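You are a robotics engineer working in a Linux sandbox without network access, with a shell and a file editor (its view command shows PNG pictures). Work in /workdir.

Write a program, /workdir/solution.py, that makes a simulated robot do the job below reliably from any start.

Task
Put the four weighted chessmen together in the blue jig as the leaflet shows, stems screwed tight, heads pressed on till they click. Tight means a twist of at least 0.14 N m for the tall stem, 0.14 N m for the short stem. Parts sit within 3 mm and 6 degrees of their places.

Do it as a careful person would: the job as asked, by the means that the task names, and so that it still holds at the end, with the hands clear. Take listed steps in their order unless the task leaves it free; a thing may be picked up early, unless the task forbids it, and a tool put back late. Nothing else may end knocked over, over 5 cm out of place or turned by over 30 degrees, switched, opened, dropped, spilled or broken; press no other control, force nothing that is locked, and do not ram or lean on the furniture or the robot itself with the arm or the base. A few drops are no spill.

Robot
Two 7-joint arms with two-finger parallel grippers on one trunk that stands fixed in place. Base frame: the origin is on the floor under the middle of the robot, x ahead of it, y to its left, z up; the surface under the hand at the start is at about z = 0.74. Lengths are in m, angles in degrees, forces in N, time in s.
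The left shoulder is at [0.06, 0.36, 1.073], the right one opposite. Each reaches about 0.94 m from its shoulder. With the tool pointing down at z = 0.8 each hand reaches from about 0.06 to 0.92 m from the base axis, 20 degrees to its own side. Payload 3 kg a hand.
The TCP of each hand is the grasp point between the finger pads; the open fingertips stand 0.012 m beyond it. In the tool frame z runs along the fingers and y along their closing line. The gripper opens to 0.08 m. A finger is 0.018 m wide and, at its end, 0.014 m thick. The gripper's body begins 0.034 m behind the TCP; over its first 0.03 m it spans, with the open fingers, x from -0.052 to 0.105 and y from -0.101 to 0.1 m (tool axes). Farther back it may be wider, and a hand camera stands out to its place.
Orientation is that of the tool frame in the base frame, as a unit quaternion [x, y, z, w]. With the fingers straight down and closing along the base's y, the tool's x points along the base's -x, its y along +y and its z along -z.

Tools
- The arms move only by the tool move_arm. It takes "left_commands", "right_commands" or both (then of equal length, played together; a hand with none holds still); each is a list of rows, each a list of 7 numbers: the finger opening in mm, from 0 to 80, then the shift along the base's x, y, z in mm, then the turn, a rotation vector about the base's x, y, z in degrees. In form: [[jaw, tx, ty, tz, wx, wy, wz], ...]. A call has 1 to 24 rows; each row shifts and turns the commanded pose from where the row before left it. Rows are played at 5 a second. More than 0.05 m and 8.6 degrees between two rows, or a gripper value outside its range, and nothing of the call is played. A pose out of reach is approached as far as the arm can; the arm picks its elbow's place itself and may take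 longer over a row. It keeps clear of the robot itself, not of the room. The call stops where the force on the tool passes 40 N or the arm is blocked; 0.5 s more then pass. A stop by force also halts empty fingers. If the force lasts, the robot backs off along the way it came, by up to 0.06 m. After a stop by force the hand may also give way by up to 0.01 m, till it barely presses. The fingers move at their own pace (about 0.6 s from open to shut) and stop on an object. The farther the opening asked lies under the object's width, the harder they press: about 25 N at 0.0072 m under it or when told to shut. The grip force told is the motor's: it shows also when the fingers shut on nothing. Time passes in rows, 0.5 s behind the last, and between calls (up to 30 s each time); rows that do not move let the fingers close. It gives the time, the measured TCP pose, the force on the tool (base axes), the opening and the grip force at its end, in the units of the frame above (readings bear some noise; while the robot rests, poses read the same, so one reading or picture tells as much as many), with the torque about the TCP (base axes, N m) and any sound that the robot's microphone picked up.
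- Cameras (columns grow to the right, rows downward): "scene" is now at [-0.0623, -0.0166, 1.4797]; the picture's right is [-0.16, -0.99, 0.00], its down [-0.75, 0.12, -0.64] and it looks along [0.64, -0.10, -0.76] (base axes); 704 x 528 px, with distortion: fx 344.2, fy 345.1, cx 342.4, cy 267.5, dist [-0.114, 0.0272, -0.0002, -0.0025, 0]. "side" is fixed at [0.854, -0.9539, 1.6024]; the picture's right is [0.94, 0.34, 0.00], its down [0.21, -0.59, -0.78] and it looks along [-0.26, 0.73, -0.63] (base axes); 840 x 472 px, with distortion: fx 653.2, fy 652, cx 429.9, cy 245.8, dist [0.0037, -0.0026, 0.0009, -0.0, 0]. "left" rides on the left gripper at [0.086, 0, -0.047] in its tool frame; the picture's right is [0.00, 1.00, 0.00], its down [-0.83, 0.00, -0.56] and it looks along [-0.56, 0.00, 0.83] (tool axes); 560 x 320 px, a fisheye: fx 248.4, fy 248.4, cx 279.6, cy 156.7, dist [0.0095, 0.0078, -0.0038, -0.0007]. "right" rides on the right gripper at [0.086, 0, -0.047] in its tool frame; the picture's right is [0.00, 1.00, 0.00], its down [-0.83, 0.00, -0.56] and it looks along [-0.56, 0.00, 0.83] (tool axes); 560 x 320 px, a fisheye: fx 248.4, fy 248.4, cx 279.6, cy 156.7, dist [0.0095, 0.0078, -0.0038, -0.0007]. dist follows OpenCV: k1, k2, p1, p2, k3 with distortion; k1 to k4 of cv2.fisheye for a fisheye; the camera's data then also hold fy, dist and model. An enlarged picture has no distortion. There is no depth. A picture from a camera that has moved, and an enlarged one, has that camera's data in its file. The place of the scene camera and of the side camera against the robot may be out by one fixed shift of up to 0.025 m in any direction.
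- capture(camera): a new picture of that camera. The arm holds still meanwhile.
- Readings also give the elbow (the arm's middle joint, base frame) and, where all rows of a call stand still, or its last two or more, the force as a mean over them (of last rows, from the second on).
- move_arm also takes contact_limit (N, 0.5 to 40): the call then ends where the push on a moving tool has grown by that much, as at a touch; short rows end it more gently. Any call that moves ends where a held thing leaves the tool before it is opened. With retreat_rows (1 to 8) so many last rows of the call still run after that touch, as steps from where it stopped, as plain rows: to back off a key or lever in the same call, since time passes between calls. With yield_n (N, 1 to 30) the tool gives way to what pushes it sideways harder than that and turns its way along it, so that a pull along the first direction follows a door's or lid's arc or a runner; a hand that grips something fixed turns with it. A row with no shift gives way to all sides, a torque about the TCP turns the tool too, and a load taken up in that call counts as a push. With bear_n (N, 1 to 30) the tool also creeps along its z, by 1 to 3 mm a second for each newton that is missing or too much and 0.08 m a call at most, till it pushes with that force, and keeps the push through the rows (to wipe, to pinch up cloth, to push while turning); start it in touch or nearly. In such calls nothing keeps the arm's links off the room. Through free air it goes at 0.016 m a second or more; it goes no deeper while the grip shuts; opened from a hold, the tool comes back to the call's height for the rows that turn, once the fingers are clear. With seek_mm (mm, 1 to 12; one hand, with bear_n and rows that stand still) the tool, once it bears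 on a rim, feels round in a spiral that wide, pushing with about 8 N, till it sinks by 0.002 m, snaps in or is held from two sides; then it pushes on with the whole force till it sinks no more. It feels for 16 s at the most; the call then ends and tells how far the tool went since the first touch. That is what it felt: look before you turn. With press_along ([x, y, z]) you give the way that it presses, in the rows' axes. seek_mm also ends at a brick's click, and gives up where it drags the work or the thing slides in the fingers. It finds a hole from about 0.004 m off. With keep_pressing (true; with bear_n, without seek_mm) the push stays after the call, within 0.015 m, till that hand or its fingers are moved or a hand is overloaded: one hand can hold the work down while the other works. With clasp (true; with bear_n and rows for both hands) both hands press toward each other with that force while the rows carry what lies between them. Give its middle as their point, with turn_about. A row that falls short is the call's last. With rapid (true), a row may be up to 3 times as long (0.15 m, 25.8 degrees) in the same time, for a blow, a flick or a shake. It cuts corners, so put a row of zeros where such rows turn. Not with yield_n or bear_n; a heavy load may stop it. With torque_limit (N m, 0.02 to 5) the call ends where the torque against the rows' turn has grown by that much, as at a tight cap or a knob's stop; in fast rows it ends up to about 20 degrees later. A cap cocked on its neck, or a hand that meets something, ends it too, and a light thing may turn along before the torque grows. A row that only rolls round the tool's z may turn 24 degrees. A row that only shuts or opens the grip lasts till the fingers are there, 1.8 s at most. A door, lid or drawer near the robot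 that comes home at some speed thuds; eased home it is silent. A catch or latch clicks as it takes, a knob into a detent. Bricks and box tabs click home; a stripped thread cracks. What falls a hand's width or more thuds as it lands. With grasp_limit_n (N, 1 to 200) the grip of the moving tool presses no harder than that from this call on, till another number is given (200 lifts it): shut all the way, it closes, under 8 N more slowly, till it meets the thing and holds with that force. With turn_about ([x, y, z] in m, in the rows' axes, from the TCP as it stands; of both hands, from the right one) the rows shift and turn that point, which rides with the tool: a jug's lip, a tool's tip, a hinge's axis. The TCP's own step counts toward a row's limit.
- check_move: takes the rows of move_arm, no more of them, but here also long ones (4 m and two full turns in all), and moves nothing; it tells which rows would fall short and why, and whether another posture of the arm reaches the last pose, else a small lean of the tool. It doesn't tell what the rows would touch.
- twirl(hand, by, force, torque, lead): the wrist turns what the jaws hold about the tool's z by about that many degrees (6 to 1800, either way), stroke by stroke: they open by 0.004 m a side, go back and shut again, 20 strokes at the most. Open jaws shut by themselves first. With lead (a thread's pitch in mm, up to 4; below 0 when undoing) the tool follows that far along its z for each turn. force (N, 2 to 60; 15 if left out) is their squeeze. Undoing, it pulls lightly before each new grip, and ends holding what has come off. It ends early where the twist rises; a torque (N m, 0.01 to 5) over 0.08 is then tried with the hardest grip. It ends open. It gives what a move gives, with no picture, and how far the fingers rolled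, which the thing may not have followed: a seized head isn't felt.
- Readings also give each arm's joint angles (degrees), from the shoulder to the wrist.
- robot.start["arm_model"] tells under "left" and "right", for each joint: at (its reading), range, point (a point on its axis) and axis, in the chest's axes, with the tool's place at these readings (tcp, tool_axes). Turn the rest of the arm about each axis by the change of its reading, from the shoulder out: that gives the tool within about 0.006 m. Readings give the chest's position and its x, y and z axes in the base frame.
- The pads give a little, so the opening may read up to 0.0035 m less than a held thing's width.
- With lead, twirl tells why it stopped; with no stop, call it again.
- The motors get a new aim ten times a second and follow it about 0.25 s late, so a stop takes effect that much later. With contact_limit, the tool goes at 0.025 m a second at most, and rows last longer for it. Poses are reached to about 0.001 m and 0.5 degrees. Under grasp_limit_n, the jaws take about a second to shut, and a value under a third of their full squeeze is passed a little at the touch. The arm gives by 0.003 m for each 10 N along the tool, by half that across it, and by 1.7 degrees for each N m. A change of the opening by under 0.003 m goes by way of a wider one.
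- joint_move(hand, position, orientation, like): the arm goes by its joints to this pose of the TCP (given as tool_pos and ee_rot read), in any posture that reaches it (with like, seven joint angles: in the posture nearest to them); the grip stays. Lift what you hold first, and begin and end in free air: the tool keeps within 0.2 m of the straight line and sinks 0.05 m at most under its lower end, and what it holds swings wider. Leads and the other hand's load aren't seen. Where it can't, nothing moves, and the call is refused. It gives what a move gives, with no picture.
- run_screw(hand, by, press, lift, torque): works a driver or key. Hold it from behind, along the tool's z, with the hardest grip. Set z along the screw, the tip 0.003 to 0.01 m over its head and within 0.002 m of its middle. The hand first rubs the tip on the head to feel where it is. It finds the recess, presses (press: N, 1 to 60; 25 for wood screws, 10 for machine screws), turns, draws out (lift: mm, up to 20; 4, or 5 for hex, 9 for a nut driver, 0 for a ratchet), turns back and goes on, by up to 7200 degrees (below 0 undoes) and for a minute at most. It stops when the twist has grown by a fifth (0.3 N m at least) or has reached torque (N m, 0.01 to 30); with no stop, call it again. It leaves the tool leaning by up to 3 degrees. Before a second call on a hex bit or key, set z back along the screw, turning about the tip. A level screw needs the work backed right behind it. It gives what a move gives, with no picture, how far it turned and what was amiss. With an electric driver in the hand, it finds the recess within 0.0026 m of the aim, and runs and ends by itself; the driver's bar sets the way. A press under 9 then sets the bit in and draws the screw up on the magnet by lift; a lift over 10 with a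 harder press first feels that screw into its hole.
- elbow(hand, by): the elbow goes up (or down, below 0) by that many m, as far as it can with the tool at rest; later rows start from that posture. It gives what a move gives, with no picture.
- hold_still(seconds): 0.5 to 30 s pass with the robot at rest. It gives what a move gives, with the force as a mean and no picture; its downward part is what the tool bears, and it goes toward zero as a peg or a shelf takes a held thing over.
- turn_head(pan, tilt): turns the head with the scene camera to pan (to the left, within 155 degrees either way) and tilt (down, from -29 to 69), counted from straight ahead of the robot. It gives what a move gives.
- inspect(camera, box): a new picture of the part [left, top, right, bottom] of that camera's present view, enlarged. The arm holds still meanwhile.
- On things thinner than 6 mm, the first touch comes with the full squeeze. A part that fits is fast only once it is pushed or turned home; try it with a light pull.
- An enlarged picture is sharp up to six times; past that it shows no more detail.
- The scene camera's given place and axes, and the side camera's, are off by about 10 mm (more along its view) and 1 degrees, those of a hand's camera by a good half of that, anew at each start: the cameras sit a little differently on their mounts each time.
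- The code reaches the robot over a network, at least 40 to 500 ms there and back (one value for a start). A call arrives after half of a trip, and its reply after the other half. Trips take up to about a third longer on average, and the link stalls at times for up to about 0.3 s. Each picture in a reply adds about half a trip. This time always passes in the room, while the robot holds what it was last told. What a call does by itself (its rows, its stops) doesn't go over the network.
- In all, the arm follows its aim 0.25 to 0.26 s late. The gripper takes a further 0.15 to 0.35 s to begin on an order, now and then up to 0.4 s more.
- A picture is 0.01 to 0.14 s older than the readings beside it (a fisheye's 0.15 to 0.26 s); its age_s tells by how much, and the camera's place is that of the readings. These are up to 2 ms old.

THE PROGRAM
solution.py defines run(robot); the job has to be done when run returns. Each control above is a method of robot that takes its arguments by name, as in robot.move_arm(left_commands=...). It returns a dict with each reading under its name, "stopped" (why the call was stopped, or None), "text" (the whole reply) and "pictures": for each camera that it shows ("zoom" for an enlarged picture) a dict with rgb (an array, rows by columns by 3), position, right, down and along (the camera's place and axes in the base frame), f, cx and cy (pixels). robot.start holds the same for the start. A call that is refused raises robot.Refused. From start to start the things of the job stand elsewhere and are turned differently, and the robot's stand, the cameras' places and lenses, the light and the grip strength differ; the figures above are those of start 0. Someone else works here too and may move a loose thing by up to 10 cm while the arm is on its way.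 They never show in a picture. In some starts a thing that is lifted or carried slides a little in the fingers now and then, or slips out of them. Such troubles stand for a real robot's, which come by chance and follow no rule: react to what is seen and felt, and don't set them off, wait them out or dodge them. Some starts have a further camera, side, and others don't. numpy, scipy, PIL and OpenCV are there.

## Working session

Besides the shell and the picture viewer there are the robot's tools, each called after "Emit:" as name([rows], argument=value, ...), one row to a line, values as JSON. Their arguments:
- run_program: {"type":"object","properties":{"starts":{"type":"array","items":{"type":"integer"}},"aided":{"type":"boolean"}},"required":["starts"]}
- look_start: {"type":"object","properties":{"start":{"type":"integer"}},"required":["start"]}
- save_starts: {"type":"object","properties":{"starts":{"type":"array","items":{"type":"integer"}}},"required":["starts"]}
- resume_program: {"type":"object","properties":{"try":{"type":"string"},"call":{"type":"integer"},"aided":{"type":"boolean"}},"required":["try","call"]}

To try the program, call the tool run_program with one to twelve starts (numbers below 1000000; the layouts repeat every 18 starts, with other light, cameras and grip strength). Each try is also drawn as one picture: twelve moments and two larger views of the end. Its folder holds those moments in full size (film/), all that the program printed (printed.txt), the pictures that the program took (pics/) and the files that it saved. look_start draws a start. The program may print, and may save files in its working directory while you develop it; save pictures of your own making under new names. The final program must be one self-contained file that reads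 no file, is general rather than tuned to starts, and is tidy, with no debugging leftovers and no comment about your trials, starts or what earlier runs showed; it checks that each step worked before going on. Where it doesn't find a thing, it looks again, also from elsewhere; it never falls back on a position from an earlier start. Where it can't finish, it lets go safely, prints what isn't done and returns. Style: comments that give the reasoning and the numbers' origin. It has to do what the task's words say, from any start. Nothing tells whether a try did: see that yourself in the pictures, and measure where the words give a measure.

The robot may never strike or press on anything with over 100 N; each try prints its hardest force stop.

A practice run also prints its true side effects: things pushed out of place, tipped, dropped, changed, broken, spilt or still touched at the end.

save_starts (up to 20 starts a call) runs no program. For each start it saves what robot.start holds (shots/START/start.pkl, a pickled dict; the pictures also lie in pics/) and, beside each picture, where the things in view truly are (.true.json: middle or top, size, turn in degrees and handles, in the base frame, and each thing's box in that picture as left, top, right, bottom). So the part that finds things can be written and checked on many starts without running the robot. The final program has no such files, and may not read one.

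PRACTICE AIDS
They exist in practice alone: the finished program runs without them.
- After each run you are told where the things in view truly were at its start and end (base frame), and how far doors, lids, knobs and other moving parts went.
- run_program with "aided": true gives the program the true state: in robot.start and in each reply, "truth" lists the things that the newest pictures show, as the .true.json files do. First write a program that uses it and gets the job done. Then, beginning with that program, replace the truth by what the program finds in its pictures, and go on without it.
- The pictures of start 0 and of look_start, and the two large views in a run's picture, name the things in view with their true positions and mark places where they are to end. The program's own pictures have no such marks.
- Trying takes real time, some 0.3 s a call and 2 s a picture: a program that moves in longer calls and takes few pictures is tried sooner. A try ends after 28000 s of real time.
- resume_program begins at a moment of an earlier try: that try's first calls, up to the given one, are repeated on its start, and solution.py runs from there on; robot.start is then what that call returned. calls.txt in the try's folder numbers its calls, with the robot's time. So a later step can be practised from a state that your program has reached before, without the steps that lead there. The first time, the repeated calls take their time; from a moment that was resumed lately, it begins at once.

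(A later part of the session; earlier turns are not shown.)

```bash
cd /workdir/dev/src; cat 27_table.py 30_arm.py 35_room.py
```

```text
# The right shape in the right place fits with 0.6 to 0.9 of its outline, a wrong one with less than 0.55.
CLEAR_FIT = 0.6


class Table:
    """What is known of the table: the jig, the rack, the loose and the seated parts, and the furniture."""

    def __init__(self, jig):
        self.jig, self.rack, self.loose, self.unknown = jig, None, [], []
        self.seated = {name: [] for name in CHESSMEN}
        self.built_over = self.taken = np.zeros(GRID.shape[:2], np.uint8)
        self.furniture = np.zeros((0, 3))

    @property
    def level(self):
        return self.jig.at[2]

    def tone(self, name, stage):
        return 'steel' if CHESSMEN[name][2][stage].role == 'weight' else CHESSMEN[name][1]

    def home(self, name, stage):
        """A part as it sits in the finished chessman. The stem's hollow covers the weight and meets the foot."""
        along, _, kinds = CHESSMEN[name]
        height = POCKET_FLOOR + (0, 14, 14, 14 + kinds[2].height - 9)[stage]
        return Thing(kinds[stage], self.tone(name, stage), self.jig.place([along, 0, height]), self.jig.axes)

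    def unseated(self):
        return [(kinds[stage], self.tone(name, stage)) for name, (_, _, kinds) in CHESSMEN.items()
                for stage in range(len(self.seated[name]), 4)]

    def missing(self):
        wanted = self.unseated()
        for thing in self.loose:
            if (thing.kind, thing.tone) in wanted:
                wanted.remove((thing.kind, thing.tone))
        return wanted

    def floor_at(self, spots):
        """The height that a part would rest on at each of these places."""
        spots = np.c_[np.atleast_2d(spots)[:, :2], np.zeros(len(np.atleast_2d(spots)))]
        height = np.zeros(len(spots))
        if self.rack:
            height[(abs(self.rack.local(spots)[:, :2]) < RACK_PLATE.max(0)[:2]).all(1)] = RACK_PLATE[:, 2].max()
        local = self.jig.local(spots)[:, :2]
        height[((local > JIG.corners.min(0)[:2]) & (local < JIG.corners.max(0)[:2])).all(1)] = JIG.height
        for name, (along, _, kinds) in CHESSMEN.items():
            inside = np.hypot(local[:, 0] - along, local[:, 1]) < kinds[0].grip_width / 2
            height[inside] = POCKET_FLOOR + (14 if self.seated[name] else 0)
        return self.level + height

    def grounded(self, part):
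        """Pictures tell a part's distance poorly; what it rests on tells it well, unless it is perched higher."""
        gap = part.skin[:, 2].min() - self.floor_at(part.centre)[0]
        return Thing(part.kind, part.tone, part.at - UP * gap * (abs(gap) < 3), part.axes, part.score)

    def among_greys(self, spot, within=20):
        """Whether a part at that place is seen against the rack or a seated part, not against wood or jig alone."""
        near = [self.rack] * bool(self.rack) + [stack[0] for stack in self.seated.values() if stack]
        return any(np.linalg.norm(thing.skin[:, :2] - spot[:2], axis=1).min() < within for thing in near)

    def map_furniture(self, views, overview):
        """Whatever is far wider than a part is furniture: the leaflet, the spools and the table's edges."""
        taken = cv2.morphologyEx(not_bare(views, self.jig, 0), cv2.MORPH_CLOSE, disc(8))
        wide = cv2.morphologyEx(taken, cv2.MORPH_OPEN, disc(76))
        wide = cv2.morphologyEx(taken & cv2.dilate(wide, disc(40)), cv2.MORPH_OPEN, disc(32))
        behind = np.maximum.accumulate(wide * (GRID[..., 0] > self.jig.at[0] + 100), axis=0)
        self.built_over = wide | behind
        # The leaflet leans back by 25 to 30 degrees and is 290 high; the spools rise straight to 75.
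        height = np.minimum(np.cumsum(behind, axis=0) * CELL / math.tan(math.radians(22)) + 5, 290) * behind
        on_table = GRID + UP * self.level
        paper = ((overview.sample('warmth', on_table) < 0.35 * overview.wood[0])
                 & (overview.sample('black', on_table) > 0.8 * overview.wood[1])).astype(np.uint8)
        paper = cv2.dilate(cv2.morphologyEx(paper, cv2.MORPH_OPEN, disc(12)), disc(50))
        height = cv2.dilate(np.maximum(height, 75 * behind * (1 - paper)), np.ones((1, 13)))
        lower = cv2.erode(height, np.ones((5, 5)))
        self.furniture = np.vstack([on_table[::2, ::2][((height >= z) & (lower < z + 6))[::2, ::2]] + UP * z
                                    for z in range(2, 285, 6)])

    def find_rack(self, views):
        # Of what stands free on the table, only the rack is this long.
        bar = cv2.morphologyEx(self.taken, cv2.MORPH_OPEN, disc(24))
        count, labels, stats, _ = cv2.connectedComponentsWithStats(bar)
        found = []
        for label in range(1, count):
            centres = GRID[labels == label][::3] + UP * (self.level + RACK.middle)
            seeing = best_views(views, centres.mean(0))
            if stats[label, 2:4].max() * CELL > 150 and seeing:
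                guess = max((best_place(RACK, ['steel'], axes, centres, seeing)[0]
                             for axes in RACK.upright_axes()), key=lambda thing: thing.score)
                found.append(fit(guess, seeing, [5, 5, 0.1, 0.01, 0.01, 5]))
        self.rack = max((rack for rack in found if rack.score > 0.35), key=lambda rack: rack.score, default=self.rack)

    def unexplained(self, width):
        """The patches at least that wide which are neither bare nor covered by a known part."""
        skin = np.vstack([thing.skin for thing in self.parts()] + [np.zeros((1, 3))])
        cells = self.taken.copy()
        cells[self.taken > 0] = cKDTree(skin[:, :2]).query(GRID[self.taken > 0][:, :2])[0] > 5
        return list(patches(cv2.morphologyEx(cells, cv2.MORPH_OPEN, disc(width)))) if self.missing() else []

    def accept(self, found, least):
        for thing in best_first(found):
            possible = thing.skin[:, 2].min() > self.level - 4 and not any(map(thing.overlaps, self.parts()))
            if possible and thing.score > least and (thing.kind, thing.tone) in self.missing():
                self.loose.append(thing)

    def take_stock(self, views):
        """Finds the rack and the parts that plainly stand upright in these views of the whole table."""
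        taken = (not_bare(views, self.jig, 9) | not_bare(views, self.jig, 20)) & ~cv2.dilate(self.built_over, disc(14))
        self.taken = cv2.morphologyEx(taken, cv2.MORPH_CLOSE, disc(12)) & REACHED
        self.find_rack(views)
        found = [thing for spots in self.unexplained(6) for thing in search_flat(self, spots, views)]
        self.accept(found, CLEAR_FIT)
        return found

    def suspects(self, near):
        """Where the missing parts may be, the likeliest place first: in a patch that nothing explains, else on
        the rack or among the seated parts. `near` is where the hand was at work."""
        places = [(spots.mean(0), 150 * self.among_greys(spots.mean(0), 3)) for spots in self.unexplained(14)]
        places += [(stack[0].at[:2], 150) for stack in self.seated.values() if stack]
        return [spot for spot, _ in sorted(places, key=lambda place: place[1] + length(place[0] - near[:2]) / 2)]

    def examine(self, spot, views):
        """Searches round a spot for the missing parts in any pose; returns the fits, also the doubtful ones."""
        spots = spot + block(np.arange(-40, 41, CELL), np.arange(-40, 41, CELL), [0])[:, :2]
        found = search_flat(self, spots, views) + search_flat(self, spots, views, fallen=True)
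        self.accept(found, 0.72)
        found += search_askew(self, spots.reshape(41, 41, 2)[::2, ::2].reshape(-1, 2), views)
        self.accept(found, CLEAR_FIT)
        return found

    def relief(self):
        """The height in each cell of the grid of what a dropped part may come to rest on."""
        height = self.floor_at(GRID.reshape(-1, 3)).reshape(GRID.shape[:2])
        points = np.vstack([thing.skin for thing in self.parts()] + [self.jig.place(JIG_TABS) - 4 * UP])
        np.maximum.at(height, cell_of(points), points[:, 2])
        return cv2.erode(cv2.dilate(height, np.ones((2, 2))), np.ones((3, 3)))

    def parts(self):
        return self.loose + [thing for stack in self.seated.values() for thing in stack]

    def obstacles(self, without=()):
        # A patch that isn't explained may be a part as high as a tall stem.
        unknown = [np.c_[patch, np.full(len(patch), self.level + TALL_STEM.height)] for patch in self.unknown]
        things = [thing.skin for thing in (self.jig, self.rack, *self.parts()) if thing and thing not in without]
        return np.vstack(things + unknown + [self.jig.place(JIG_TABS), self.furniture])


# ---------------------------------------------------------------------------------------------------------
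# Moving. The fingers' closing line always stays level, so a pose is five numbers: x, y, z, yaw and lean.

class Trouble(Exception):
    """A step did not go as planned; the job looks again and tries anew."""


class NoWay(Trouble):
    """The arm cannot get to a pose; nothing has moved."""


class Arm:
    """One arm's kinematics, readings and plain moves."""

    def __init__(self, robot, side):
        self.robot, self.side, self.jaw, self.heard_snap = robot, side, 80.0, False
        start = robot.start
        model = start['arm_model'][side]
        chest, origin = np.array(start['chest axes']).T, np.array(start['chest position']) * 1000
        self.zero, self.limits = np.array(model['at']), np.array(model['range'])
        self.pivots = np.array(model['point']) * 1000 @ chest.T + origin
        self.hinges = np.array(model['axis']) @ chest.T
        self.tip = chest @ model['tcp'] * 1000 + origin, chest @ np.array(model['tool_axes']).T
        self.shoulder = self.pivots[0]
        # The arms are mirror images: the last joint counts the yaw one way on the left, the other on the right.
        self.roll_sign = -np.sign(self.hinges[6] @ self.tip[1][:, 2])
        self.read(start)

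    def forward(self, joints):
        """TCP, tool axes and the Jacobian (per radian) at these joint angles."""
        spin, shift, hinges, pivots = np.eye(3), np.zeros(3), [], []
        for hinge, pivot, angle in zip(self.hinges, self.pivots, joints - self.zero):
            hinges.append(spin @ hinge)
            pivots.append(spin @ pivot + shift)
            spin = spin @ turn(hinge * angle)
            shift = pivots[-1] - spin @ pivot
        tcp = spin @ self.tip[0] + shift
        return tcp, spin @ self.tip[1], np.hstack([np.cross(hinges, tcp - np.array(pivots)), hinges]).T

    def wrist(self, pose):
        """The wrist's middle: 207 behind the TCP and 88 beside the tool's axis, toward the shoulder."""
        along = tool_axes(*pose[3:])[:, 2]
        behind = pose[:3] - 207 * along
        inward = unit((self.shoulder - behind) * [1, 1, 0])
        return behind + 88 * unit(inward - along * (inward @ along))

    def middle_yaw(self, tcp):
        """The tool's yaw at that place with the last joint in the middle of its range."""
        return bearing(tcp - self.shoulder) + self.roll_sign * self.limits[6].mean()

    def unwound(self, pose):
        """The same pose with the one count of its yaw that lies within the last joint's range."""
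        middle = self.middle_yaw(pose[:3])
        return np.r_[pose[:3], middle + wrap(pose[3] - middle), pose[4]]

    def posture(self, pose, bend=46.0, spare_roll=25.0):
        """Joint angles for a pose with the elbow straight up (third joint at zero), or None.

        The arm is at full stretch with the elbow at 27 degrees; `bend` keeps it short of that. The last
        joint keeps some of its range in hand, since rows let the arm drift out of this posture."""
        if length(self.wrist(pose) - self.shoulder) > 735:
            return None
        heading, axes = bearing(pose[:3] - self.shoulder), tool_axes(*pose[3:])
        joints = np.array([heading * self.hinges[0, 2], 25, 0, 100, 0, 70, wrap(pose[3] - heading) * self.roll_sign])
        free, scale = [0, 1, 3, 4, 5, 6], np.array([300, 300, 300, 1, 1, 1])
        for _ in range(25):
            at, axes_at, jacobian = self.forward(joints)
            error = np.r_[pose[:3] - at, np.radians(turn_between(axes_at, axes))] / scale
            if length(error) < 2e-3:
                break
            j = jacobian[:, free] / scale[:, None]
            step = np.degrees(np.linalg.solve(j.T @ j + 1e-4 * np.eye(6), j.T @ error))
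            joints[free] += step * min(1.0, 25 / abs(step).max())
        else:
            return None
        middle = self.limits[6].mean()
        joints[6] = middle + wrap(joints[6] - middle)
        spare = np.minimum(joints - self.limits[:, 0], self.limits[:, 1] - joints)
        return joints if spare[:6].min() > 8 and spare[6] > spare_roll and joints[3] > bend else None

    def clockwise_range(self):
        """How far the last joint can still turn the tool clockwise, seen from above."""
        return abs(self.limits[6, int(self.roll_sign < 0)] - self.joints[6])

    def read(self, reply):
        def reading(name):
            return np.array(reply[f'{self.side}_{name}'])
        self.stopped, self.text = reply.get('stopped'), reply.get('text', '')
        self.heard_snap |= 'snap' in self.text.partition('heard:')[2].partition('\n')[0]
        self.at, self.axes = reading('tool_pos') * 1000, Rotation.from_quat(reading('ee_rot')).as_matrix()
        self.joints, self.opening = reading('joint angles'), float(reading('opening')) * 1000
        self.force, self.torque = reading('wrist_force'), reading('wrist_torque')
        expected = bearing(self.at - self.shoulder) + self.roll_sign * self.joints[6]
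        self.pose = np.r_[self.at, expected + wrap(yaw_of(self.axes) - expected), lean_of(self.axes[2])]
        dev_reply(self, reply)  # DEV

    def play(self, rows, **options):
        """Plays rows of (shift, turn); returns why they were stopped, or None."""
        for i in range(0, len(rows), 24):
            batch = [[float(v) for v in (self.jaw, *row)] for row in rows[i:i + 24]]
            self.read(self.robot.move_arm(**{f'{self.side}_commands': batch}, **options))
            if self.stopped:
                break
        return self.stopped

    def follow(self, poses, step=40.0, **options):
        """Moves through free air by straight legs; to be stopped there or to fall short is trouble."""
        rows, at, axes = [], self.at, self.axes
        for pose in poses:
            to, to_axes = pose[:3], tool_axes(*pose[3:])
            shift, spin = to - at, turn_between(axes, to_axes)
            count = max(1, math.ceil(length(shift) / step), math.ceil(length(spin) / 8.5))
            rows += [np.r_[shift, spin] / count] * count
            at, axes = to, to_axes
        if self.play(rows, **options):
            raise Trouble(f'the {self.side} hand was stopped: {self.stopped}')
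        if length(self.at - at) > 12 or length(turn_between(self.axes, axes)) > 4:
            raise Trouble(f'the {self.side} hand fell short of its pose')

    def go_to_height(self, z, step=40.0, **options):
        self.follow([np.r_[self.at[:2], z, self.pose[3:]]], step, **options)

    def settle(self, pose, point=np.zeros(3)):
        """Brings a point of the tool to within 0.4 mm of where it is at that pose.

        The joints stick and slip by about 0.6 mm, so each round takes up only 70 % of the error."""
        axes = tool_axes(*pose[3:])
        for _ in range(8):
            spin, shift = turn_between(self.axes, axes), pose[:3] + (axes - self.axes) @ point - self.at
            if length(spin) < 0.6 and length(shift[:2]) < 0.4 and abs(shift[2]) < 1.0:
                return
            spin *= 0.7 * (length(spin) > 0.3)
            if self.play([np.r_[0.7 * (shift - (turn(spin) - np.eye(3)) @ self.axes @ point), spin]]):
                raise Trouble(f'the {self.side} hand was stopped: {self.stopped}')

    def rest(self, seconds=0.5):
        self.read(self.robot.hold_still(seconds=seconds))

    def twist(self):
        """A new reading of the torque about the upright axis."""
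        self.rest()
        return self.torque[2]

    def set_jaw(self, opening):
        self.jaw = min(80.0, opening)
        self.play([np.zeros(6)])


@functools.lru_cache
def hand_boxes(opening):
    """The hand as boxes (low corner, high corner) in the tool frame, measured in pictures of it.

    The fingertips reach 1.5 farther here than they do, and the bulky parts 4, which keeps them off things."""
    half = opening / 2
    finger = np.array([[(-9, half, -8), (9, half + 15, 13)], [(-11, half, -17), (11, half + 21, -8)],
                       [(-11, half, -35), (11, half + 27, -17)]])
    body, plug = [(-31, -102, -110), (31, 102, -31)], [(-52, -17, -82), (0, 17, -40)]
    camera, flange = [(0, -20, -82), (112, 20, -43)], [(-95, -48, -160), (95, 48, -104)]
    return np.vstack([finger, np.sort(finger * [1, -1, 1], axis=1), [body, plug, camera, flange]])


WRIST_BOX = np.array([[(-75, -75, -75), (75, 75, 75)]])


class Room:
    """The tops of everything on the table, for finding how low the hand may go."""

    def __init__(self, table, without=()):
        points = table.obstacles(without)
        points = points[np.argsort(-points[:, 2])]
        self.tops = points[np.unique(np.rint(points[:, :2] / 3), axis=0, return_index=True)[1]]
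        self.tree, self.level = cKDTree(self.tops[:, :2]), table.level

    def lift_for(self, origin, axes, boxes, margin):
        """How far these boxes, widened by the margin, have to rise to be above everything (below 0: may sink)."""
        middle, half = boxes.mean(1), np.ptp(boxes, axis=1) / 2
        lift = self.level - origin[2] - (middle @ axes[2] - half @ abs(axes[2])).min()
        half = half + [margin, margin, 0]
        span = (abs(middle @ axes[:2].T) + half @ abs(axes[:2].T)).max(0)
        near = self.tops[self.tree.query_ball_point(origin[:2], length(span))]
        # As the boxes rise, each point passes through them on a straight line; it's clear once it has left.
        sink = np.where(abs(axes[2]) < 1e-6, 1e-6, axes[2])
        passing, stay = ((near - origin) @ axes - middle[:, None]) / sink, (half / abs(sink))[:, None]
        enter, leave = (passing - stay).max(-1), (passing + stay).min(-1)
        return leave[enter < leave].max(initial=lift)

    def lift_needed(self, arm, pose, opening, margin, held=None):
        axes = tool_axes(*pose[3:])
        lift = max(self.lift_for(pose[:3], axes, hand_boxes(round(opening)), margin),
                   self.lift_for(arm.wrist(pose), np.eye(3), WRIST_BOX, margin))
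        if held:
            part = held.from_frame(pose[:3], axes)
            lift = max(lift, self.lift_for(part.at, part.axes, part.kind.box, margin))
        return lift

    def pose_cost(self, arm, pose, opening):
        """What it costs, counted in mm of travel, to work at this pose; infinite where it can't be done.

        Near neighbours cost most; then come a stretched arm, a lean and a last joint near its end."""
        joints = arm.posture(pose, bend=36) if self.lift_needed(arm, pose, opening, 3.5) <= 0 else None
        if joints is None:
            return math.inf
        cost = (40 * max(0, 48 - joints[3]) + 2 * max(0, 80 - joints[3]) + 6 * abs(pose[4])
                + max(0, abs(joints[6] - arm.limits[6].mean()) - 90))
        for margin, crowding in ((6, 400), (9, 150), (14, 50)):
            if self.lift_needed(arm, pose, opening, margin) > 0:
                return cost + crowding
        return cost


class Hand(Arm):
    """An arm with its camera, moving among the things on the table."""

    def __init__(self, robot, side, cameras):
        super().__init__(robot, side)
        self.cameras, self.parked = cameras, False
        self.held = None  # the part in the fingers, in the tool's frame
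        self.grip, self.shut_to = None, 0.0  # how it was taken, and the opening then

    def part(self):
        return self.held.from_frame(self.at, self.axes)

    def park(self):
        """Up and out to the side, where the head's camera sees past it; this also resets the arm's posture."""
        if not self.parked:
            pose = np.array([380, math.copysign(480, self.shoulder[1]), 1130, 0, 0])
            # The swing may sink by 50, and the highest thing on the table stands 290 above it.
            inward = self.at[:2] - self.shoulder[:2]
            inward *= min(1.0, 620 / length(inward))
            self.go_to_height(max(self.at[2], 900))
            self.follow([np.r_[self.shoulder[:2] + inward, max(self.at[2], 1000), self.pose[3], 0]])
            self.read(self.robot.joint_move(
                hand=self.side, position=(pose[:3] / 1000).tolist(), like=self.posture(pose).tolist(),
                orientation=Rotation.from_matrix(tool_axes(0)).as_quat().tolist()))
            self.parked = True

    def routes(self, goal):
        """The ways to a pose: straight, bowed to either side, or turning the tool where the arm is at ease."""
        start, goal = self.pose, self.unwound(goal)
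        across = np.r_[about_z(90)[:2, :2] @ unit((goal - start)[:2]), 0, 0, 0]
        yield [start, goal]
        for bow in (60, -60, 130, -130) if self.held else ():
            yield [start, (2 * start + goal) / 3 + bow * across, (start + 2 * goal) / 3 + bow * across, goal]
        at_ease = self.shoulder[:2] + 560 * unit(((start + goal)[:3] / 2 - self.shoulder)[:2])
        middle = np.r_[at_ease, min(start[2], goal[2]), (start[3] + goal[3]) / 2, 0]
        yield [start, np.r_[middle[:3], start[3:]], middle, np.r_[middle[:3], goal[3:]], goal]

    def path_over(self, room, corners):
        """One pose for each row along these corners, each high enough to pass; None if the arm can't follow."""
        stride, margin, gap = (20, 18, 10) if self.held else (36, 28, 22)
        path = np.vstack([np.linspace(a, b, 1 + math.ceil(max(length((b - a)[:3]) / stride, length((b - a)[3:]) / 8)))
                          for a, b in zip(corners, corners[1:])])
        path = path[np.r_[True, abs(np.diff(path, axis=0)).max(1) > 1e-6]]
        opening = self.opening if self.held else max(self.opening, self.jaw)
        lowest = np.array([pose[2] + room.lift_needed(self, pose, opening, margin, self.held) + gap for pose in path])
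        # The arm cuts corners, so it climbs a row early and comes down a row late, by 25 a row.
        rows_apart = abs(np.subtract.outer(*[np.arange(len(path))] * 2))
        lowest = (lowest - 25 * np.maximum(rows_apart - 1, 0)).max(1)
        # A part is carried low, so that it does not fall far if it slips.
        path[:, 2] = lowest if self.held else np.maximum(lowest, path[:, 2])
        path[-1, 2] = max(path[-1, 2], corners[-1][2])
        followed = all(self.posture(pose, bend=33, spare_roll=10) is not None for pose in path[:1:-2])
        return path if followed else None

    def travel(self, room, goal):
        """Goes to the pose, or to as near above it as the things around allow."""
        paths = (path for path in (self.path_over(room, corners) for corners in self.routes(goal)) if path is not None)
        if self.held:
            path = min(paths, key=lambda p: (p[:, 2] - room.level + 30).sum(), default=None)
        else:
            path = next(paths, None)
        if path is None:
            raise NoWay(f'the {self.side} hand has no way to {goal.round()}')
        self.parked = False
        if path[0, 2] > self.at[2] + 2:
            self.go_to_height(path[0, 2], 15 if self.held else 30)
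        if len(path) > 1 or path[0, 2] < self.at[2] - 2:
            self.follow(path[min(1, len(path) - 1):], 45)

    def descend(self, pose, point=np.zeros(3)):
        """Lines up over the pose and sinks to it, ready to stop at a touch."""
        self.settle(np.r_[pose[:2], self.at[2], pose[3:]], point)
        if self.at[2] > pose[2] + 3:
            self.go_to_height(pose[2] + 1.5, 5, contact_limit=6)
        self.settle(pose, point)

    def touch_down(self, depth):
        """Sinks slowly by that much or till the held part bears on something."""
        count = math.ceil(depth / 2)
        self.play([np.r_[0, 0, -depth / count, 0, 0, 0]] * count, contact_limit=4)
        self.check_grip()

    def holds(self):
        return self.held is not None and self.opening > self.shut_to - 5

    def check_grip(self):
        if not self.holds():
            raise Trouble(f'the {self.held} has slipped out of the fingers')

    def let_go(self, opening):
        self.set_jaw(opening)
        self.held = None
        if self.opening < self.jaw - 2:
            self.rest()

    def leave(self, opening):
        """Lets go and rises clear by 28 to 40; after a push the arm's aim lies up to 12 lower than the hand."""
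        self.let_go(opening)
        if self.play([np.r_[0, 0, 10, 0, 0, 0]] * 4):
            raise Trouble(f'the {self.side} hand was stopped: {self.stopped}')

    def viewpoint(self, target, yaw, lean, distance):
        """The pose from which the camera looks straight at the target from that far."""
        return np.r_[target - tool_axes(yaw, lean) @ (CAMERA_PLACE + distance * CAMERA_ALONG), yaw, lean]

    def look(self, thing=None):
        """The camera's whole picture and, for a thing, an enlarged one. Pictures lag, so the arm rests first."""
        self.rest()
        whole = self.cameras.capture(self.side)
        if thing is None:
            return whole
        reach = max(thing.kind.radius, thing.kind.height / 2) + 14
        return whole, self.cameras.enlarge(whole, thing.place(UP * thing.kind.height / 2) + block(*[(-reach, reach)] * 3) / 1.3)
```

```bash
cd /workdir/dev/src; cat 40_plan.py 60_dev.py
```

```text
# ---------------------------------------------------------------------------------------------------------
# Planning: which hand takes a part, how, and where it puts it.

class Grip:
    """A way to take a part: the tool's pose, the part as it will lie in the tool, and the fingers' openings.

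    A makeshift grip has a `hold`: a height on the part's axis, and that point's x and z in the tool."""

    def __init__(self, hand, part, yaw, lean, hold=None):
        kind, axes, skin = part.kind, tool_axes(yaw, lean), part.skin
        band, aside, depth = hold or (kind.band, 0, kind.grip_at - kind.band)
        tcp = part.place(UP * band) - axes @ [aside, 0, depth]
        # The pads reach 11.5 beyond the TCP and 9 to each side; they stay 2.5 over what the part rests on.
        tips = tcp[2] + 11.5 * axes[2, 2] - 9 * abs(axes[2, 0])
        rise = max(0.0, skin[:, 2].min() + 2.5 - tips)
        tcp[2] += rise
        x, y, z = ((skin - tcp) @ axes).T
        self.width = 2 * abs(y[(abs(x) < 9) & (z > -8) & (z < 11.5)]).max(initial=0)
        self.opening = min(80.0, 2 * abs(y[skin[:, 2] > tips + rise - 1]).max(initial=0) + (9 if hold else 15))
        self.hand, self.pose, self.held = hand, np.r_[tcp, yaw, lean], part.in_frame(tcp, axes)
        self.hold, self.cost = hold, math.inf

    def is_firm(self):
        """Whether the pads meet the part opposite each other and with their faces, and nothing else meets it."""
        if not self.hold:
            return self.width > 10 and abs(self.held.axes[1, 2]) < 0.22
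        x, y, z = self.held.skin.T
        inner, outer = (abs(x) < 7.5) & (z > -6) & (z < 9.5), (abs(x) < 10) & (z < 13)
        if z.min() < -30 or not inner.any():
            return False
        contacts = []
        for side in (y, -y):
            touching = inner & (side > side[outer].max() - 1)
            if not touching.any():
                return False
            contacts.append(np.c_[x, side, z][touching].mean(0))
        return length(np.subtract(*contacts)) < 0.2 * self.width and self.opening < 80


def is_upright(part):
    """Up to about 25 degrees a part either falls back on its underside or leans on something."""
    return part.tilt < 25


def grips(room, hand, part, lean, hold=None):
    """The grips at that lean that the hand can take, the cheapest first."""
    across = bearing(part.axes[:, 2]) + np.arange(0, 360, 15 if hold else 180)
    if hold or 25 <= part.tilt < 160:
        yaws = across
    else:
        yaws = part.yaw + np.arange(0, 360, 60 if part.kind.role == 'foot' else 15)
    found = [Grip(hand, part, yaw, lean, hold) for yaw in yaws]
    for grip in filter(Grip.is_firm, found):
        grip.cost = room.pose_cost(hand, grip.pose, grip.opening) + 40 * hand.parked
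    return sorted((grip for grip in found if grip.cost < math.inf), key=lambda grip: grip.cost)


def makeshift_grips(room, hand, part, lean):
    """For a part that has fallen where its usual grips are barred: by either end, off the pads' middle, or
    with their very tips."""
    kind = part.kind
    for aside, band, depth in itertools.product((0, 5, -5), (kind.band, kind.height - 6, 3, kind.height / 2), (3, 8)):
        found = grips(room, hand, part, lean, (band, aside, depth))
        if found:
            return found
    return []


def best_placing(room, grip, target, at_home):
    """The cost and the tool's pose for putting the gripped part at the target. On the table the part may be
    turned as suits the arm; at home in the jig only as far as it looks the same."""
    hand, held = grip.hand, grip.held
    lean = lean_of(held.axes[:, 2])
    if grip.hold:
        # The part is put down as it lay and left to settle.
        ways = [(grip.pose[3] + spin, grip.pose[4]) for spin in range(0, 360, 30)]
    elif is_upright(target):
        yaw = target.yaw - bearing(tool_axes(0, lean) @ held.axes[:, 0])
        ways = [(yaw + spin, lean) for spin in range(0, 360, at_home and held.kind.period or 15)]
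    else:
        yaw = bearing(target.axes[:, 2])
        ways = [(yaw, wrap(lean - target.tilt)), (yaw + 180, wrap(lean + target.tilt))]
    best = math.inf, None
    for yaw, lean in ways:
        axes = tool_axes(yaw, lean)
        centre = target.centre + UP * (held.kind.rest_height(axes @ held.axes) - held.kind.rest_height(target.axes))
        pose = hand.unwound(np.r_[centre - axes @ held.centre, yaw, lean])
        cost = 0.4 * abs(pose[3] - hand.unwound(grip.pose)[3])
        if at_home and held.kind.role == 'stem':
            # The first clockwise turn of the screw is made with this same grip.
            cost += 3 * max(0, hand.middle_yaw(pose[:3]) + 10 - pose[3])
        if cost < best[0] and abs(lean) < 80:
            if not at_home:
                # Where the hand would touch the table first, the part may be let go up to 6 above it.
                drop = max(0.0, room.lift_needed(hand, pose, grip.opening, 14) + 0.01)
                pose[2] += drop
                cost += 40 * drop if drop < 6 else math.inf
            if cost < best[0]:
                best = min(best, (cost + room.pose_cost(hand, pose, grip.opening), pose), key=lambda way: way[0])
    return best


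class Planner:
    """Plans one move of a part at a time: home to the jig if it can, else to a better place on the table."""

    def __init__(self, table, hands):
        self.table, self.hands = table, hands

    def next_move(self, part, home):
        """The part to move now, its grip and its target. That may be another part which is in the way."""
        room = Room(self.table, without=[part])
        in_the_way = [other for other in self.table.loose
                      if other is not part and np.hypot(*(other.skin - home.at)[:, :2].T).min() < home.kind.radius + 3]
        if in_the_way:
            return self.out_of_the_way(in_the_way[0], home.at)
        able = self.able_hands(room, home)
        if not able:
            return self.out_of_the_way(self.blocker(part, home.at, lambda room: self.able_hands(room, home)), home.at)
        if part.tilt < 4:
            moves = [(grip.cost + best_placing(room, grip, home, True)[0], grip)
                     for hand in able for grip in grips(room, hand, part, 0)[:8]]
            cost, grip = min(moves, key=lambda move: move[0], default=(math.inf, None))
            if cost < 700:
                return part, grip, home
        move = self.to_table(room, part, able, home.at)
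        if move:
            return move
        return self.out_of_the_way(self.blocker(part, part.at, lambda room: self.to_table(room, part, able, home.at)),
                                   part.at)

    def able_hands(self, room, home):
        """The hands that can put the part home straight from above, with ease if there are such."""
        costs = [best_placing(room, Grip(hand, home, home.yaw, 0), home, True)[0] for hand in self.hands]
        return [hand for hand, cost in zip(self.hands, costs) if cost < min(costs) + 250]

    def blocker(self, part, place, possible):
        """The loose part near that place without which the move would be possible, else the nearest one."""
        others = sorted((other for other in self.table.loose if other is not part and length(other.at - place) < 220),
                        key=lambda other: length(other.at - place) - other.kind.height)
        if not others:
            raise Trouble(f'no hand can bring the {part} to its place')
        return next((other for other in others[:4] if possible(Room(self.table, without=[part, other]))), others[0])

    def out_of_the_way(self, part, place):
        move = self.to_table(Room(self.table, without=[part]), part, self.hands, part.at, clear_of=place)
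        if not move:
            raise Trouble(f'the {part} is in the way and cannot be taken')
        return move

    def free_spots(self, room, part, next_hands, toward, clear_of):
        """Bare places on the table that one of the next hands reaches with ease, the handiest first."""
        bare = cv2.dilate(self.table.built_over, disc(160)) == 0
        spots = (GRID + UP * self.table.level)[::12, ::12][bare[::12, ::12]]
        reach = np.array([np.hypot(*(spots - hand.shoulder)[:, :2].T) for hand in next_hands])
        gap = room.tree.query(spots[:, :2])[0] - part.kind.radius
        # Parts lie from 340 ahead and within 520 to either side, so the table's edges are farther out.
        good = ((reach > 500) & (reach < 720)).any(0) & (gap > 30) & (spots[:, 0] > 400) & (abs(spots[:, 1]) < 480)
        if clear_of is not None:
            good &= np.linalg.norm(spots - clear_of, axis=1) > 160
        cost = (np.linalg.norm(spots - part.at, axis=1) + np.linalg.norm(spots - toward, axis=1)
                - 4 * np.minimum(gap, 100))
        chosen = []
        for spot in spots[good][np.argsort(cost[good])]:
            if len(chosen) < 6 and all(length(spot - other) > 70 for other in chosen):
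                chosen.append(spot)
        return chosen

    def to_table(self, room, part, next_hands, toward, clear_of=None, taken_by=None):
        """A move to a free spot, where the part stands upright. A fallen part that can't be stood up at once is
        laid there with its top toward the arm, which suits the next move."""
        kind = part.kind
        spots = self.free_spots(room, part, next_hands, toward, clear_of)
        leans = (0,) if taken_by else (0, 8, -8, 16, -16, 22, -22, 26, -26, 32, -32, 40, -40, 46, -46)

        @functools.cache
        def by_lean(choose, lean):
            return [taken_by] if taken_by else [g for hand in self.hands for g in choose(room, hand, part, lean)[:3]]

        for choose, standing in ((grips, True), (grips, is_upright(part)), (makeshift_grips, True)):
            best = math.inf, None
            for lean in leans:
                for grip in by_lean(choose, lean) if 6 * abs(lean) < best[0] else ():
                    for rank, spot in enumerate(spots):
                        axes = np.eye(3) if standing else about_z(bearing(grip.hand.shoulder - spot)) @ kind.fallen_axes()[0]
                        target = part.moved(spot - UP * (kind.corners @ axes[2]).min(), axes)
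                        cost = grip.cost + 40 * rank
                        if cost < best[0]:
                            cost += best_placing(room, grip, target, False)[0]
                        if cost < best[0]:
                            best = cost, (part, grip, target)
            if best[1]:
                return best[1]
        return None
# DEV-BEGIN
import os, re
DROPS = {}
def dev_drops():
    start = int(re.findall(r'\d+', os.path.basename(os.getcwd()))[-1]) if re.findall(r'start\d+', os.getcwd()) else 0
    return start, DROPS.get(start)
_insert, _work, _unseated = Job.insert, Job.work, Table.unseated
def dev_insert(self, hand, home):
    start, stages = dev_drops()
    key = (str(home), round(home.at[1]))
    if stages and home.kind.role in stages and key not in DEV.setdefault('dropped', set()):
        DEV['dropped'].add(key); rng = np.random.default_rng([start, len(DEV['dropped'])]); room = Room(self.table)
        for _ in range(30):
            local = self.table.jig.local(home.at) + [rng.uniform(-60, 60), rng.uniform(-50, 60), 0]
            pose = best_placing(room, hand.grip, home, True)[1]
            pose[:3] += self.table.jig.place(local) - home.at - UP * 30; pose[4] = rng.uniform(-10, 10)
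            with contextlib.suppress(NoWay):
                hand.travel(room, pose); break
        note('DROP', str(home), self.table.jig.local(hand.part().at))
        hand.set_jaw(hand.opening + 10); hand.rest(); hand.set_jaw(0)
        raise Trouble('injected drop')
    return _insert(self, hand, home)
def dev_unseated(self):
    wanted = _unseated(self)
    for lost in DEV.get('lost', []): wanted.remove(lost)
    return wanted
def dev_work(self):
    start, stages = dev_drops()
    if not stages: return _work(self)
    self.persist(self.survey); given_up = set(); roles = ['foot', 'weight', 'stem', 'head']
    for stage, name in itertools.product(range(1 + max(map(roles.index, stages))), CHESSMEN):
        if name in given_up: continue
        home, began = self.table.home(name, stage), DEV['t']
        for tries in range(5):
            try:
                if tries or self.in_doubt: self.free_hands()
                self.install(name, stage); note('RESULT ok', str(home), tries, round(DEV['t'] - began)); break
            except (Trouble, self.robot.Refused) as trouble:
                note('TROUBLE', name, stage, trouble); self.in_doubt = True
        else:
            note('RESULT lost', str(home)); print('lost', home); given_up.add(name); self.brought_home = False
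            self.free_hands(); self.use(None); self.cameras.capture('scene')
            DEV.setdefault('lost', []).append((home.kind, home.tone))
            for t in DEV['truth']:
                c = np.array(t['centre']) * 1000
                if t['name'].replace('steel ', '') == home.kind.name and not any(length(p.place(UP * p.kind.height / 2) - c) < 6 for p in self.table.parts() if (p.kind, p.tone) != (home.kind, home.tone) or p not in self.table.loose):
                    r = max(home.kind.radius, home.kind.height / 2)
                    self.table.furniture = np.vstack([self.table.furniture, block(np.arange(-r, r, 3) + c[0], np.arange(-r, r, 3) + c[1], [t['foot_top_z'][1] * 1000])])
Job.insert, Job.work, Table.unseated = dev_insert, dev_work, dev_unseated
# DEV-END
```

```bash
cd /workdir/dev/src; sed -n 1,260p 50_job.py
```

```text
# ---------------------------------------------------------------------------------------------------------
# Looking round and handling parts

TABLE_HEIGHT = 740.0  # as the task gives it; the calibration refines it


class Handler:
    """Finds the parts, takes them and puts them down."""

    def __init__(self, robot):
        self.robot, self.cameras, self.table = robot, Cameras(robot), None
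        self.hands = [Hand(robot, side, self.cameras) for side in ('left', 'right')]
        self.close_views, self.surveys = [], 0
        self.in_doubt = True  # whether the loose parts need a new survey
        self.last_at_work = np.array([600.0, 0, TABLE_HEIGHT])

    def use(self, hand):
        """Only one hand is over the table at a time."""
        for other in self.hands:
            if other is not hand:
                other.park()

    def nearer_hand(self, spot):
        return min(self.hands, key=lambda hand: length(spot - hand.shoulder))

    def look_from_head(self):
        """The jig's rough place and a picture of the whole table."""
        self.use(None)
        for pan, tilt in ((0, 42), (20, 48), (-20, 48)):
            self.robot.turn_head(pan=pan, tilt=tilt)
            self.robot.hold_still(seconds=0.5)
            overview = self.cameras.capture('scene')
            jig = self.table.jig if self.table else spot_jig(overview, TABLE_HEIGHT)
            if jig:
                return jig, overview
        raise Trouble('the blue jig is not in sight')

    def look_from(self, hand, poses):
        """Pictures from poses that are all well above the parts."""
        self.use(hand)
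        views = []
        for pose in poses:
            if hand.posture(pose) is not None:
                hand.parked = False
                hand.follow(np.linspace(hand.pose, hand.unwound(pose), 6)[1:])
                views.append(hand.look())
        return views

    def sweep_poses(self, hand):
        """Five views that cover the hand's half of the table from 300 above it; each survey turns them anew."""
        side, yaw = np.sign(hand.shoulder[1]), (0, 30, -30)[self.surveys % 3]
        return [np.array([x, side * y, 1050, yaw, lean]) for x, y, lean in
                ((640, 130, -15), (660, 260, 10), (680, 380, -5), (420, 400, -10), (420, 130, -10))]

    def calibration_poses(self, hand, jig):
        """Views of the jig with the wrist turned all ways, from about as near as the parts will be looked at."""
        target = jig.place([math.copysign(45, hand.shoulder[1]), 0, JIG.height])
        middle, heading = hand.middle_yaw(target), bearing(target - hand.shoulder)
        level = [hand.viewpoint(target, middle + spin, 0, 190 + 50 * (i % 2))
                 for i, spin in enumerate(np.linspace(-130, 130, 7) * hand.roll_sign)]
        return [hand.viewpoint(target, heading, -25, 260)] + level + [hand.viewpoint(target, heading, 15, 290)]

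    def survey(self, known=()):
        """Finds all loose parts anew; the first time also the jig, the furniture and the cameras' true places."""
        jig, overview = self.look_from_head()
        views = [self.cameras.enlarge(overview, block((x, x + 340), (y, y + 300), (TABLE_HEIGHT, TABLE_HEIGHT + 40)))
                 for x in (300, 620) for y in (-600, -300, 0, 300)]
        of_jig = []
        for hand in self.hands:
            views += self.look_from(hand, self.sweep_poses(hand))
            if not self.table:
                of_jig += self.look_from(hand, self.calibration_poses(hand, jig))
        self.surveys += 1
        if not self.table:
            jig = calibrate(jig, views + of_jig, self.cameras.mounts)
            note('jig', jig.at, jig.yaw, jig.score, self.cameras.mounts)  # DEV
            if jig.score < 0.5:
                raise Trouble('the cameras do not agree on the jig')
            for view in [overview] + views:
                view.correct(self.cameras.mounts[view.camera])
            self.table = Table(jig)
            self.table.map_furniture(views, overview)
        self.table.loose, views, self.close_views = list(known), views + self.close_views, []
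        self.look_for_the_rest(views, self.table.take_stock(views))
        self.in_doubt = False

    def look_for_the_rest(self, views, fits):
        """Looks from three sides at each place where a missing part may be; at last it takes doubtful fits too."""
        table, examined = self.table, []
        for _ in range(12):
            dev_stock(self)  # DEV
            table.unknown = table.unexplained(14)
            spots = [spot for spot in table.suspects(self.last_at_work)
                     if all(length(spot - other) > 20 for other in examined)]
            if not table.missing() or not spots:
                break
            examined.append(spots[0])
            near = [view for spin in (0, 100, -100)
                    for view in self.look_closer(np.r_[spots[0], table.level + 15], spin)]
            fits += table.examine(spots[0], near + views)
            dev_examined(self, spots[0], len(near), fits)  # DEV
        table.accept(fits, 0.4)
        table.unknown = table.unexplained(14)
        dev_stock(self)  # DEV

    def look_closer(self, spot, spin):
        """A near view of a spot, from the side that is turned by `spin` from the nearer arm's own."""
        hand = self.nearer_hand(spot)
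        for lean, distance in ((0, 200), (15, 240), (25, 320), (-15, 240)):
            pose = hand.viewpoint(spot, bearing(spot - hand.shoulder) + spin, lean, distance)
            if hand.posture(pose) is not None:
                self.use(hand)
                with contextlib.suppress(NoWay):
                    hand.travel(Room(self.table), pose)
                    return [self.cameras.enlarge(hand.look(), spot + block((-60, 60), (-60, 60), (-15, 30)))]
        return []

    def check_unmoved(self, view, busy_with=None):
        for part in self.table.loose:
            if part is not busy_with and has_gone(part, view):
                raise Trouble(f'the {part} is no longer where it was')

    def look_at(self, thing, grip):
        """Looks at a thing from 75 back along the tool from the pose that grips it, clear of the fingers."""
        hand, pose = grip.hand, grip.pose
        self.use(hand)
        hand.jaw = grip.opening
        hand.travel(Room(self.table), np.r_[pose[:3] - 75 * tool_axes(*pose[3:])[:, 2], pose[3:]])
        return hand.look(thing)

    def locate(self, part, grip):
        """Fits the part in a close picture, right before it is taken."""
        whole, close = self.look_at(part, grip)
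        self.close_views = [close]
        self.check_unmoved(whole, part)
        tip = 0.2 if part.tilt < 6 else 5
        spin = 10 if part.kind.period or not is_upright(part) else 0.1
        if part.tilt < 3:
            part = self.table.grounded(part.moved(axes=about_z(part.yaw)))
        found = fit(part, [close], [4, 4, 0.1 if part.tilt < 3 else 0.5, tip, tip, spin], (6, 3, 1.5, 1),
                    greys=self.table.among_greys(part.centre))
        dev_fit('locate', part, found, close)  # DEV
        if found.score < 0.4 or not tone_fits(found, [close]):
            raise Trouble(f'the {part} is not where it was seen')
        if found.kind.role == 'head' and found.tilt < 3:
            found = read_turn(found, close) or found
        return self.table.grounded(found)

    def close_on(self, part, grip):
        hand = grip.hand
        hand.jaw = grip.opening
        hand.travel(Room(self.table), grip.pose)
        hand.descend(grip.pose)
        self.close_views = []
        hand.set_jaw(0)
        note('gripped', str(part), 'width', grip.width, 'opening', hand.opening)  # DEV
        # The pads give by up to 3.5, and a hexagon taken by its corners may settle on its flats.
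        if not max(3, min(grip.width, part.kind.grip_width) - 5) < hand.opening < grip.width + 3:
            hand.set_jaw(grip.opening)
            raise Trouble(f'the fingers did not find the {part}')

    def grasp(self, part, grip):
        self.close_on(part, grip)
        self.table.loose.remove(part)
        hand = grip.hand
        hand.held = part.in_frame(hand.at, hand.axes)
        if not grip.hold:
            # Closing, the fingers have squared the part and pushed it into their middle.
            band = hand.held.place(UP * part.kind.band) * [1, 0, 1]
            axis = hand.held.axes[:, 2]
            axes = turn(np.degrees(np.cross(axis, unit(axis * [1, 0, 1])))) @ hand.held.axes
            hand.held = part.moved(band - axes[:, 2] * part.kind.band, axes)
        hand.grip, hand.shut_to, hand.heard_snap = grip, hand.opening, False

    def look_in_hand(self, hand):
        """Whether the part has moved in the fingers; if so, its pose there is corrected.

        Its weight makes it slide down. A shift toward the camera or a swing is harder to see and needs a far
        better fit to be believed. After a slide of 7 a foot or a weight would have left the pads."""
        expected = hand.part()
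        view = hand.look(expected)[1]
        hand.check_grip()
        believed = expected
        score = fit(expected, [view], [0.5, 0.2, 0.5, 0.3, 0.3, 0.3], (1, 1), hand.axes, greys=True).score
        for slack, margin in (([0.05, 0.2, 3, 0.1, 0.1, 0.1], 0.08), ([3, 0.2, 3, 0.1, 5, 0.1], 0.15)):
            fits = [fit(expected.moved(expected.at - UP * slid), [view], slack, (4, 2, 1, 1), hand.axes, greys=True)
                    for slid in (0, 5)]
            for found in sorted(fits, key=lambda thing: -thing.score):
                if found.score > max(score + margin, 0.5) and length(found.centre - expected.centre) < 7.5:
                    believed, score = found, found.score
        dev_fit('in hand', expected, Thing(believed.kind, believed.tone, believed.at, believed.axes, score), view, hand)  # DEV
        hand.held = believed.in_frame(hand.at, hand.axes)
        return believed is not expected

    def carry(self, hand, target, at_home):
        """Carries the held part to just above the target; returns the pose that puts it there."""
        room = Room(self.table)
        for first_look in (True, False):
            hand.grip.held = hand.held
            # The grip may have come out 2 lower than planned; that is within the hand's margins.
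            pose = best_placing(room, hand.grip, target.moved(target.at + 2 * UP), at_home)[1]
            if pose is None:
                raise Trouble(f'there is no room to put the {target} down')
            pose[2] -= 2
            hand.travel(room, pose)
            hand.check_grip()
            if not (first_look and self.look_in_hand(hand)):
                return pose

    def set_down(self, hand, target):
        pose, opening = self.carry(hand, target, False), hand.grip.opening
        hand.settle(np.r_[pose[:2], hand.at[2], pose[3:]])
        hand.touch_down(hand.at[2] - pose[2] + min(2.5, -Room(self.table).lift_needed(hand, pose, opening, 0)))
        part = hand.part()
        self.table.loose.append(part.moved(part.at - UP * (part.skin[:, 2].min() - self.table.level)))
        hand.leave(opening)
        if hand.grip.hold:
            self.last_at_work = hand.at
            self.survey()

    def fetch(self, home):
        """Takes a part for that home, after whatever moves on the table are needed; returns the hand."""
        planner = Planner(self.table, self.hands)
        for _ in range(8):
            alike = [part for part in self.table.loose if part.kind is home.kind and part.tone == home.tone]
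            if not alike:
                raise Trouble(f'no {home} is to be seen')
            self.check_unmoved(self.cameras.capture('scene'))
            part, grip, target = planner.next_move(min(alike, key=lambda part: length(part.at - home.at)), home)
            note('move', str(part), part.at, grip.hand.side, grip.pose, grip.hold, 'tilt', part.tilt, 'cost', grip.cost, 'to', target.at, target.tilt)  # DEV
            found = self.locate(part, grip)
            self.table.loose[self.table.loose.index(part)] = found
            exact = min(grips(Room(self.table, without=[found]), grip.hand, found, grip.pose[4], grip.hold),
                        key=lambda other: other.cost + 8 * abs(wrap(other.pose[3] - grip.pose[3])), default=None)
            if exact and length(found.centre - part.centre) < 5:
                self.grasp(found, exact)
                if target is home:
                    return grip.hand
                self.set_down(grip.hand, target)
        raise Trouble(f'the {home} could not be brought within reach')

    def put_away(self, hand):
        """Puts the held part down on a free spot or, failing that, lowers it where it is."""
        part, hand.grip.held = hand.part(), hand.held
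        move = Planner(self.table, self.hands).to_table(Room(self.table), part, [hand], part.at, taken_by=hand.grip)
        with contextlib.suppress(Trouble):
            if move:
                self.set_down(hand, move[2])
        if hand.holds():
            hand.touch_down(max(1.0, hand.part().skin[:, 2].min() - self.table.level))

    def free_hands(self):
        """Leaves both hands empty, open and above everything."""
        for hand in self.hands:
            if not hand.parked:
                hand.rest()
                self.last_at_work = hand.at
                # A head that has clicked on would take the whole chessman along.
```

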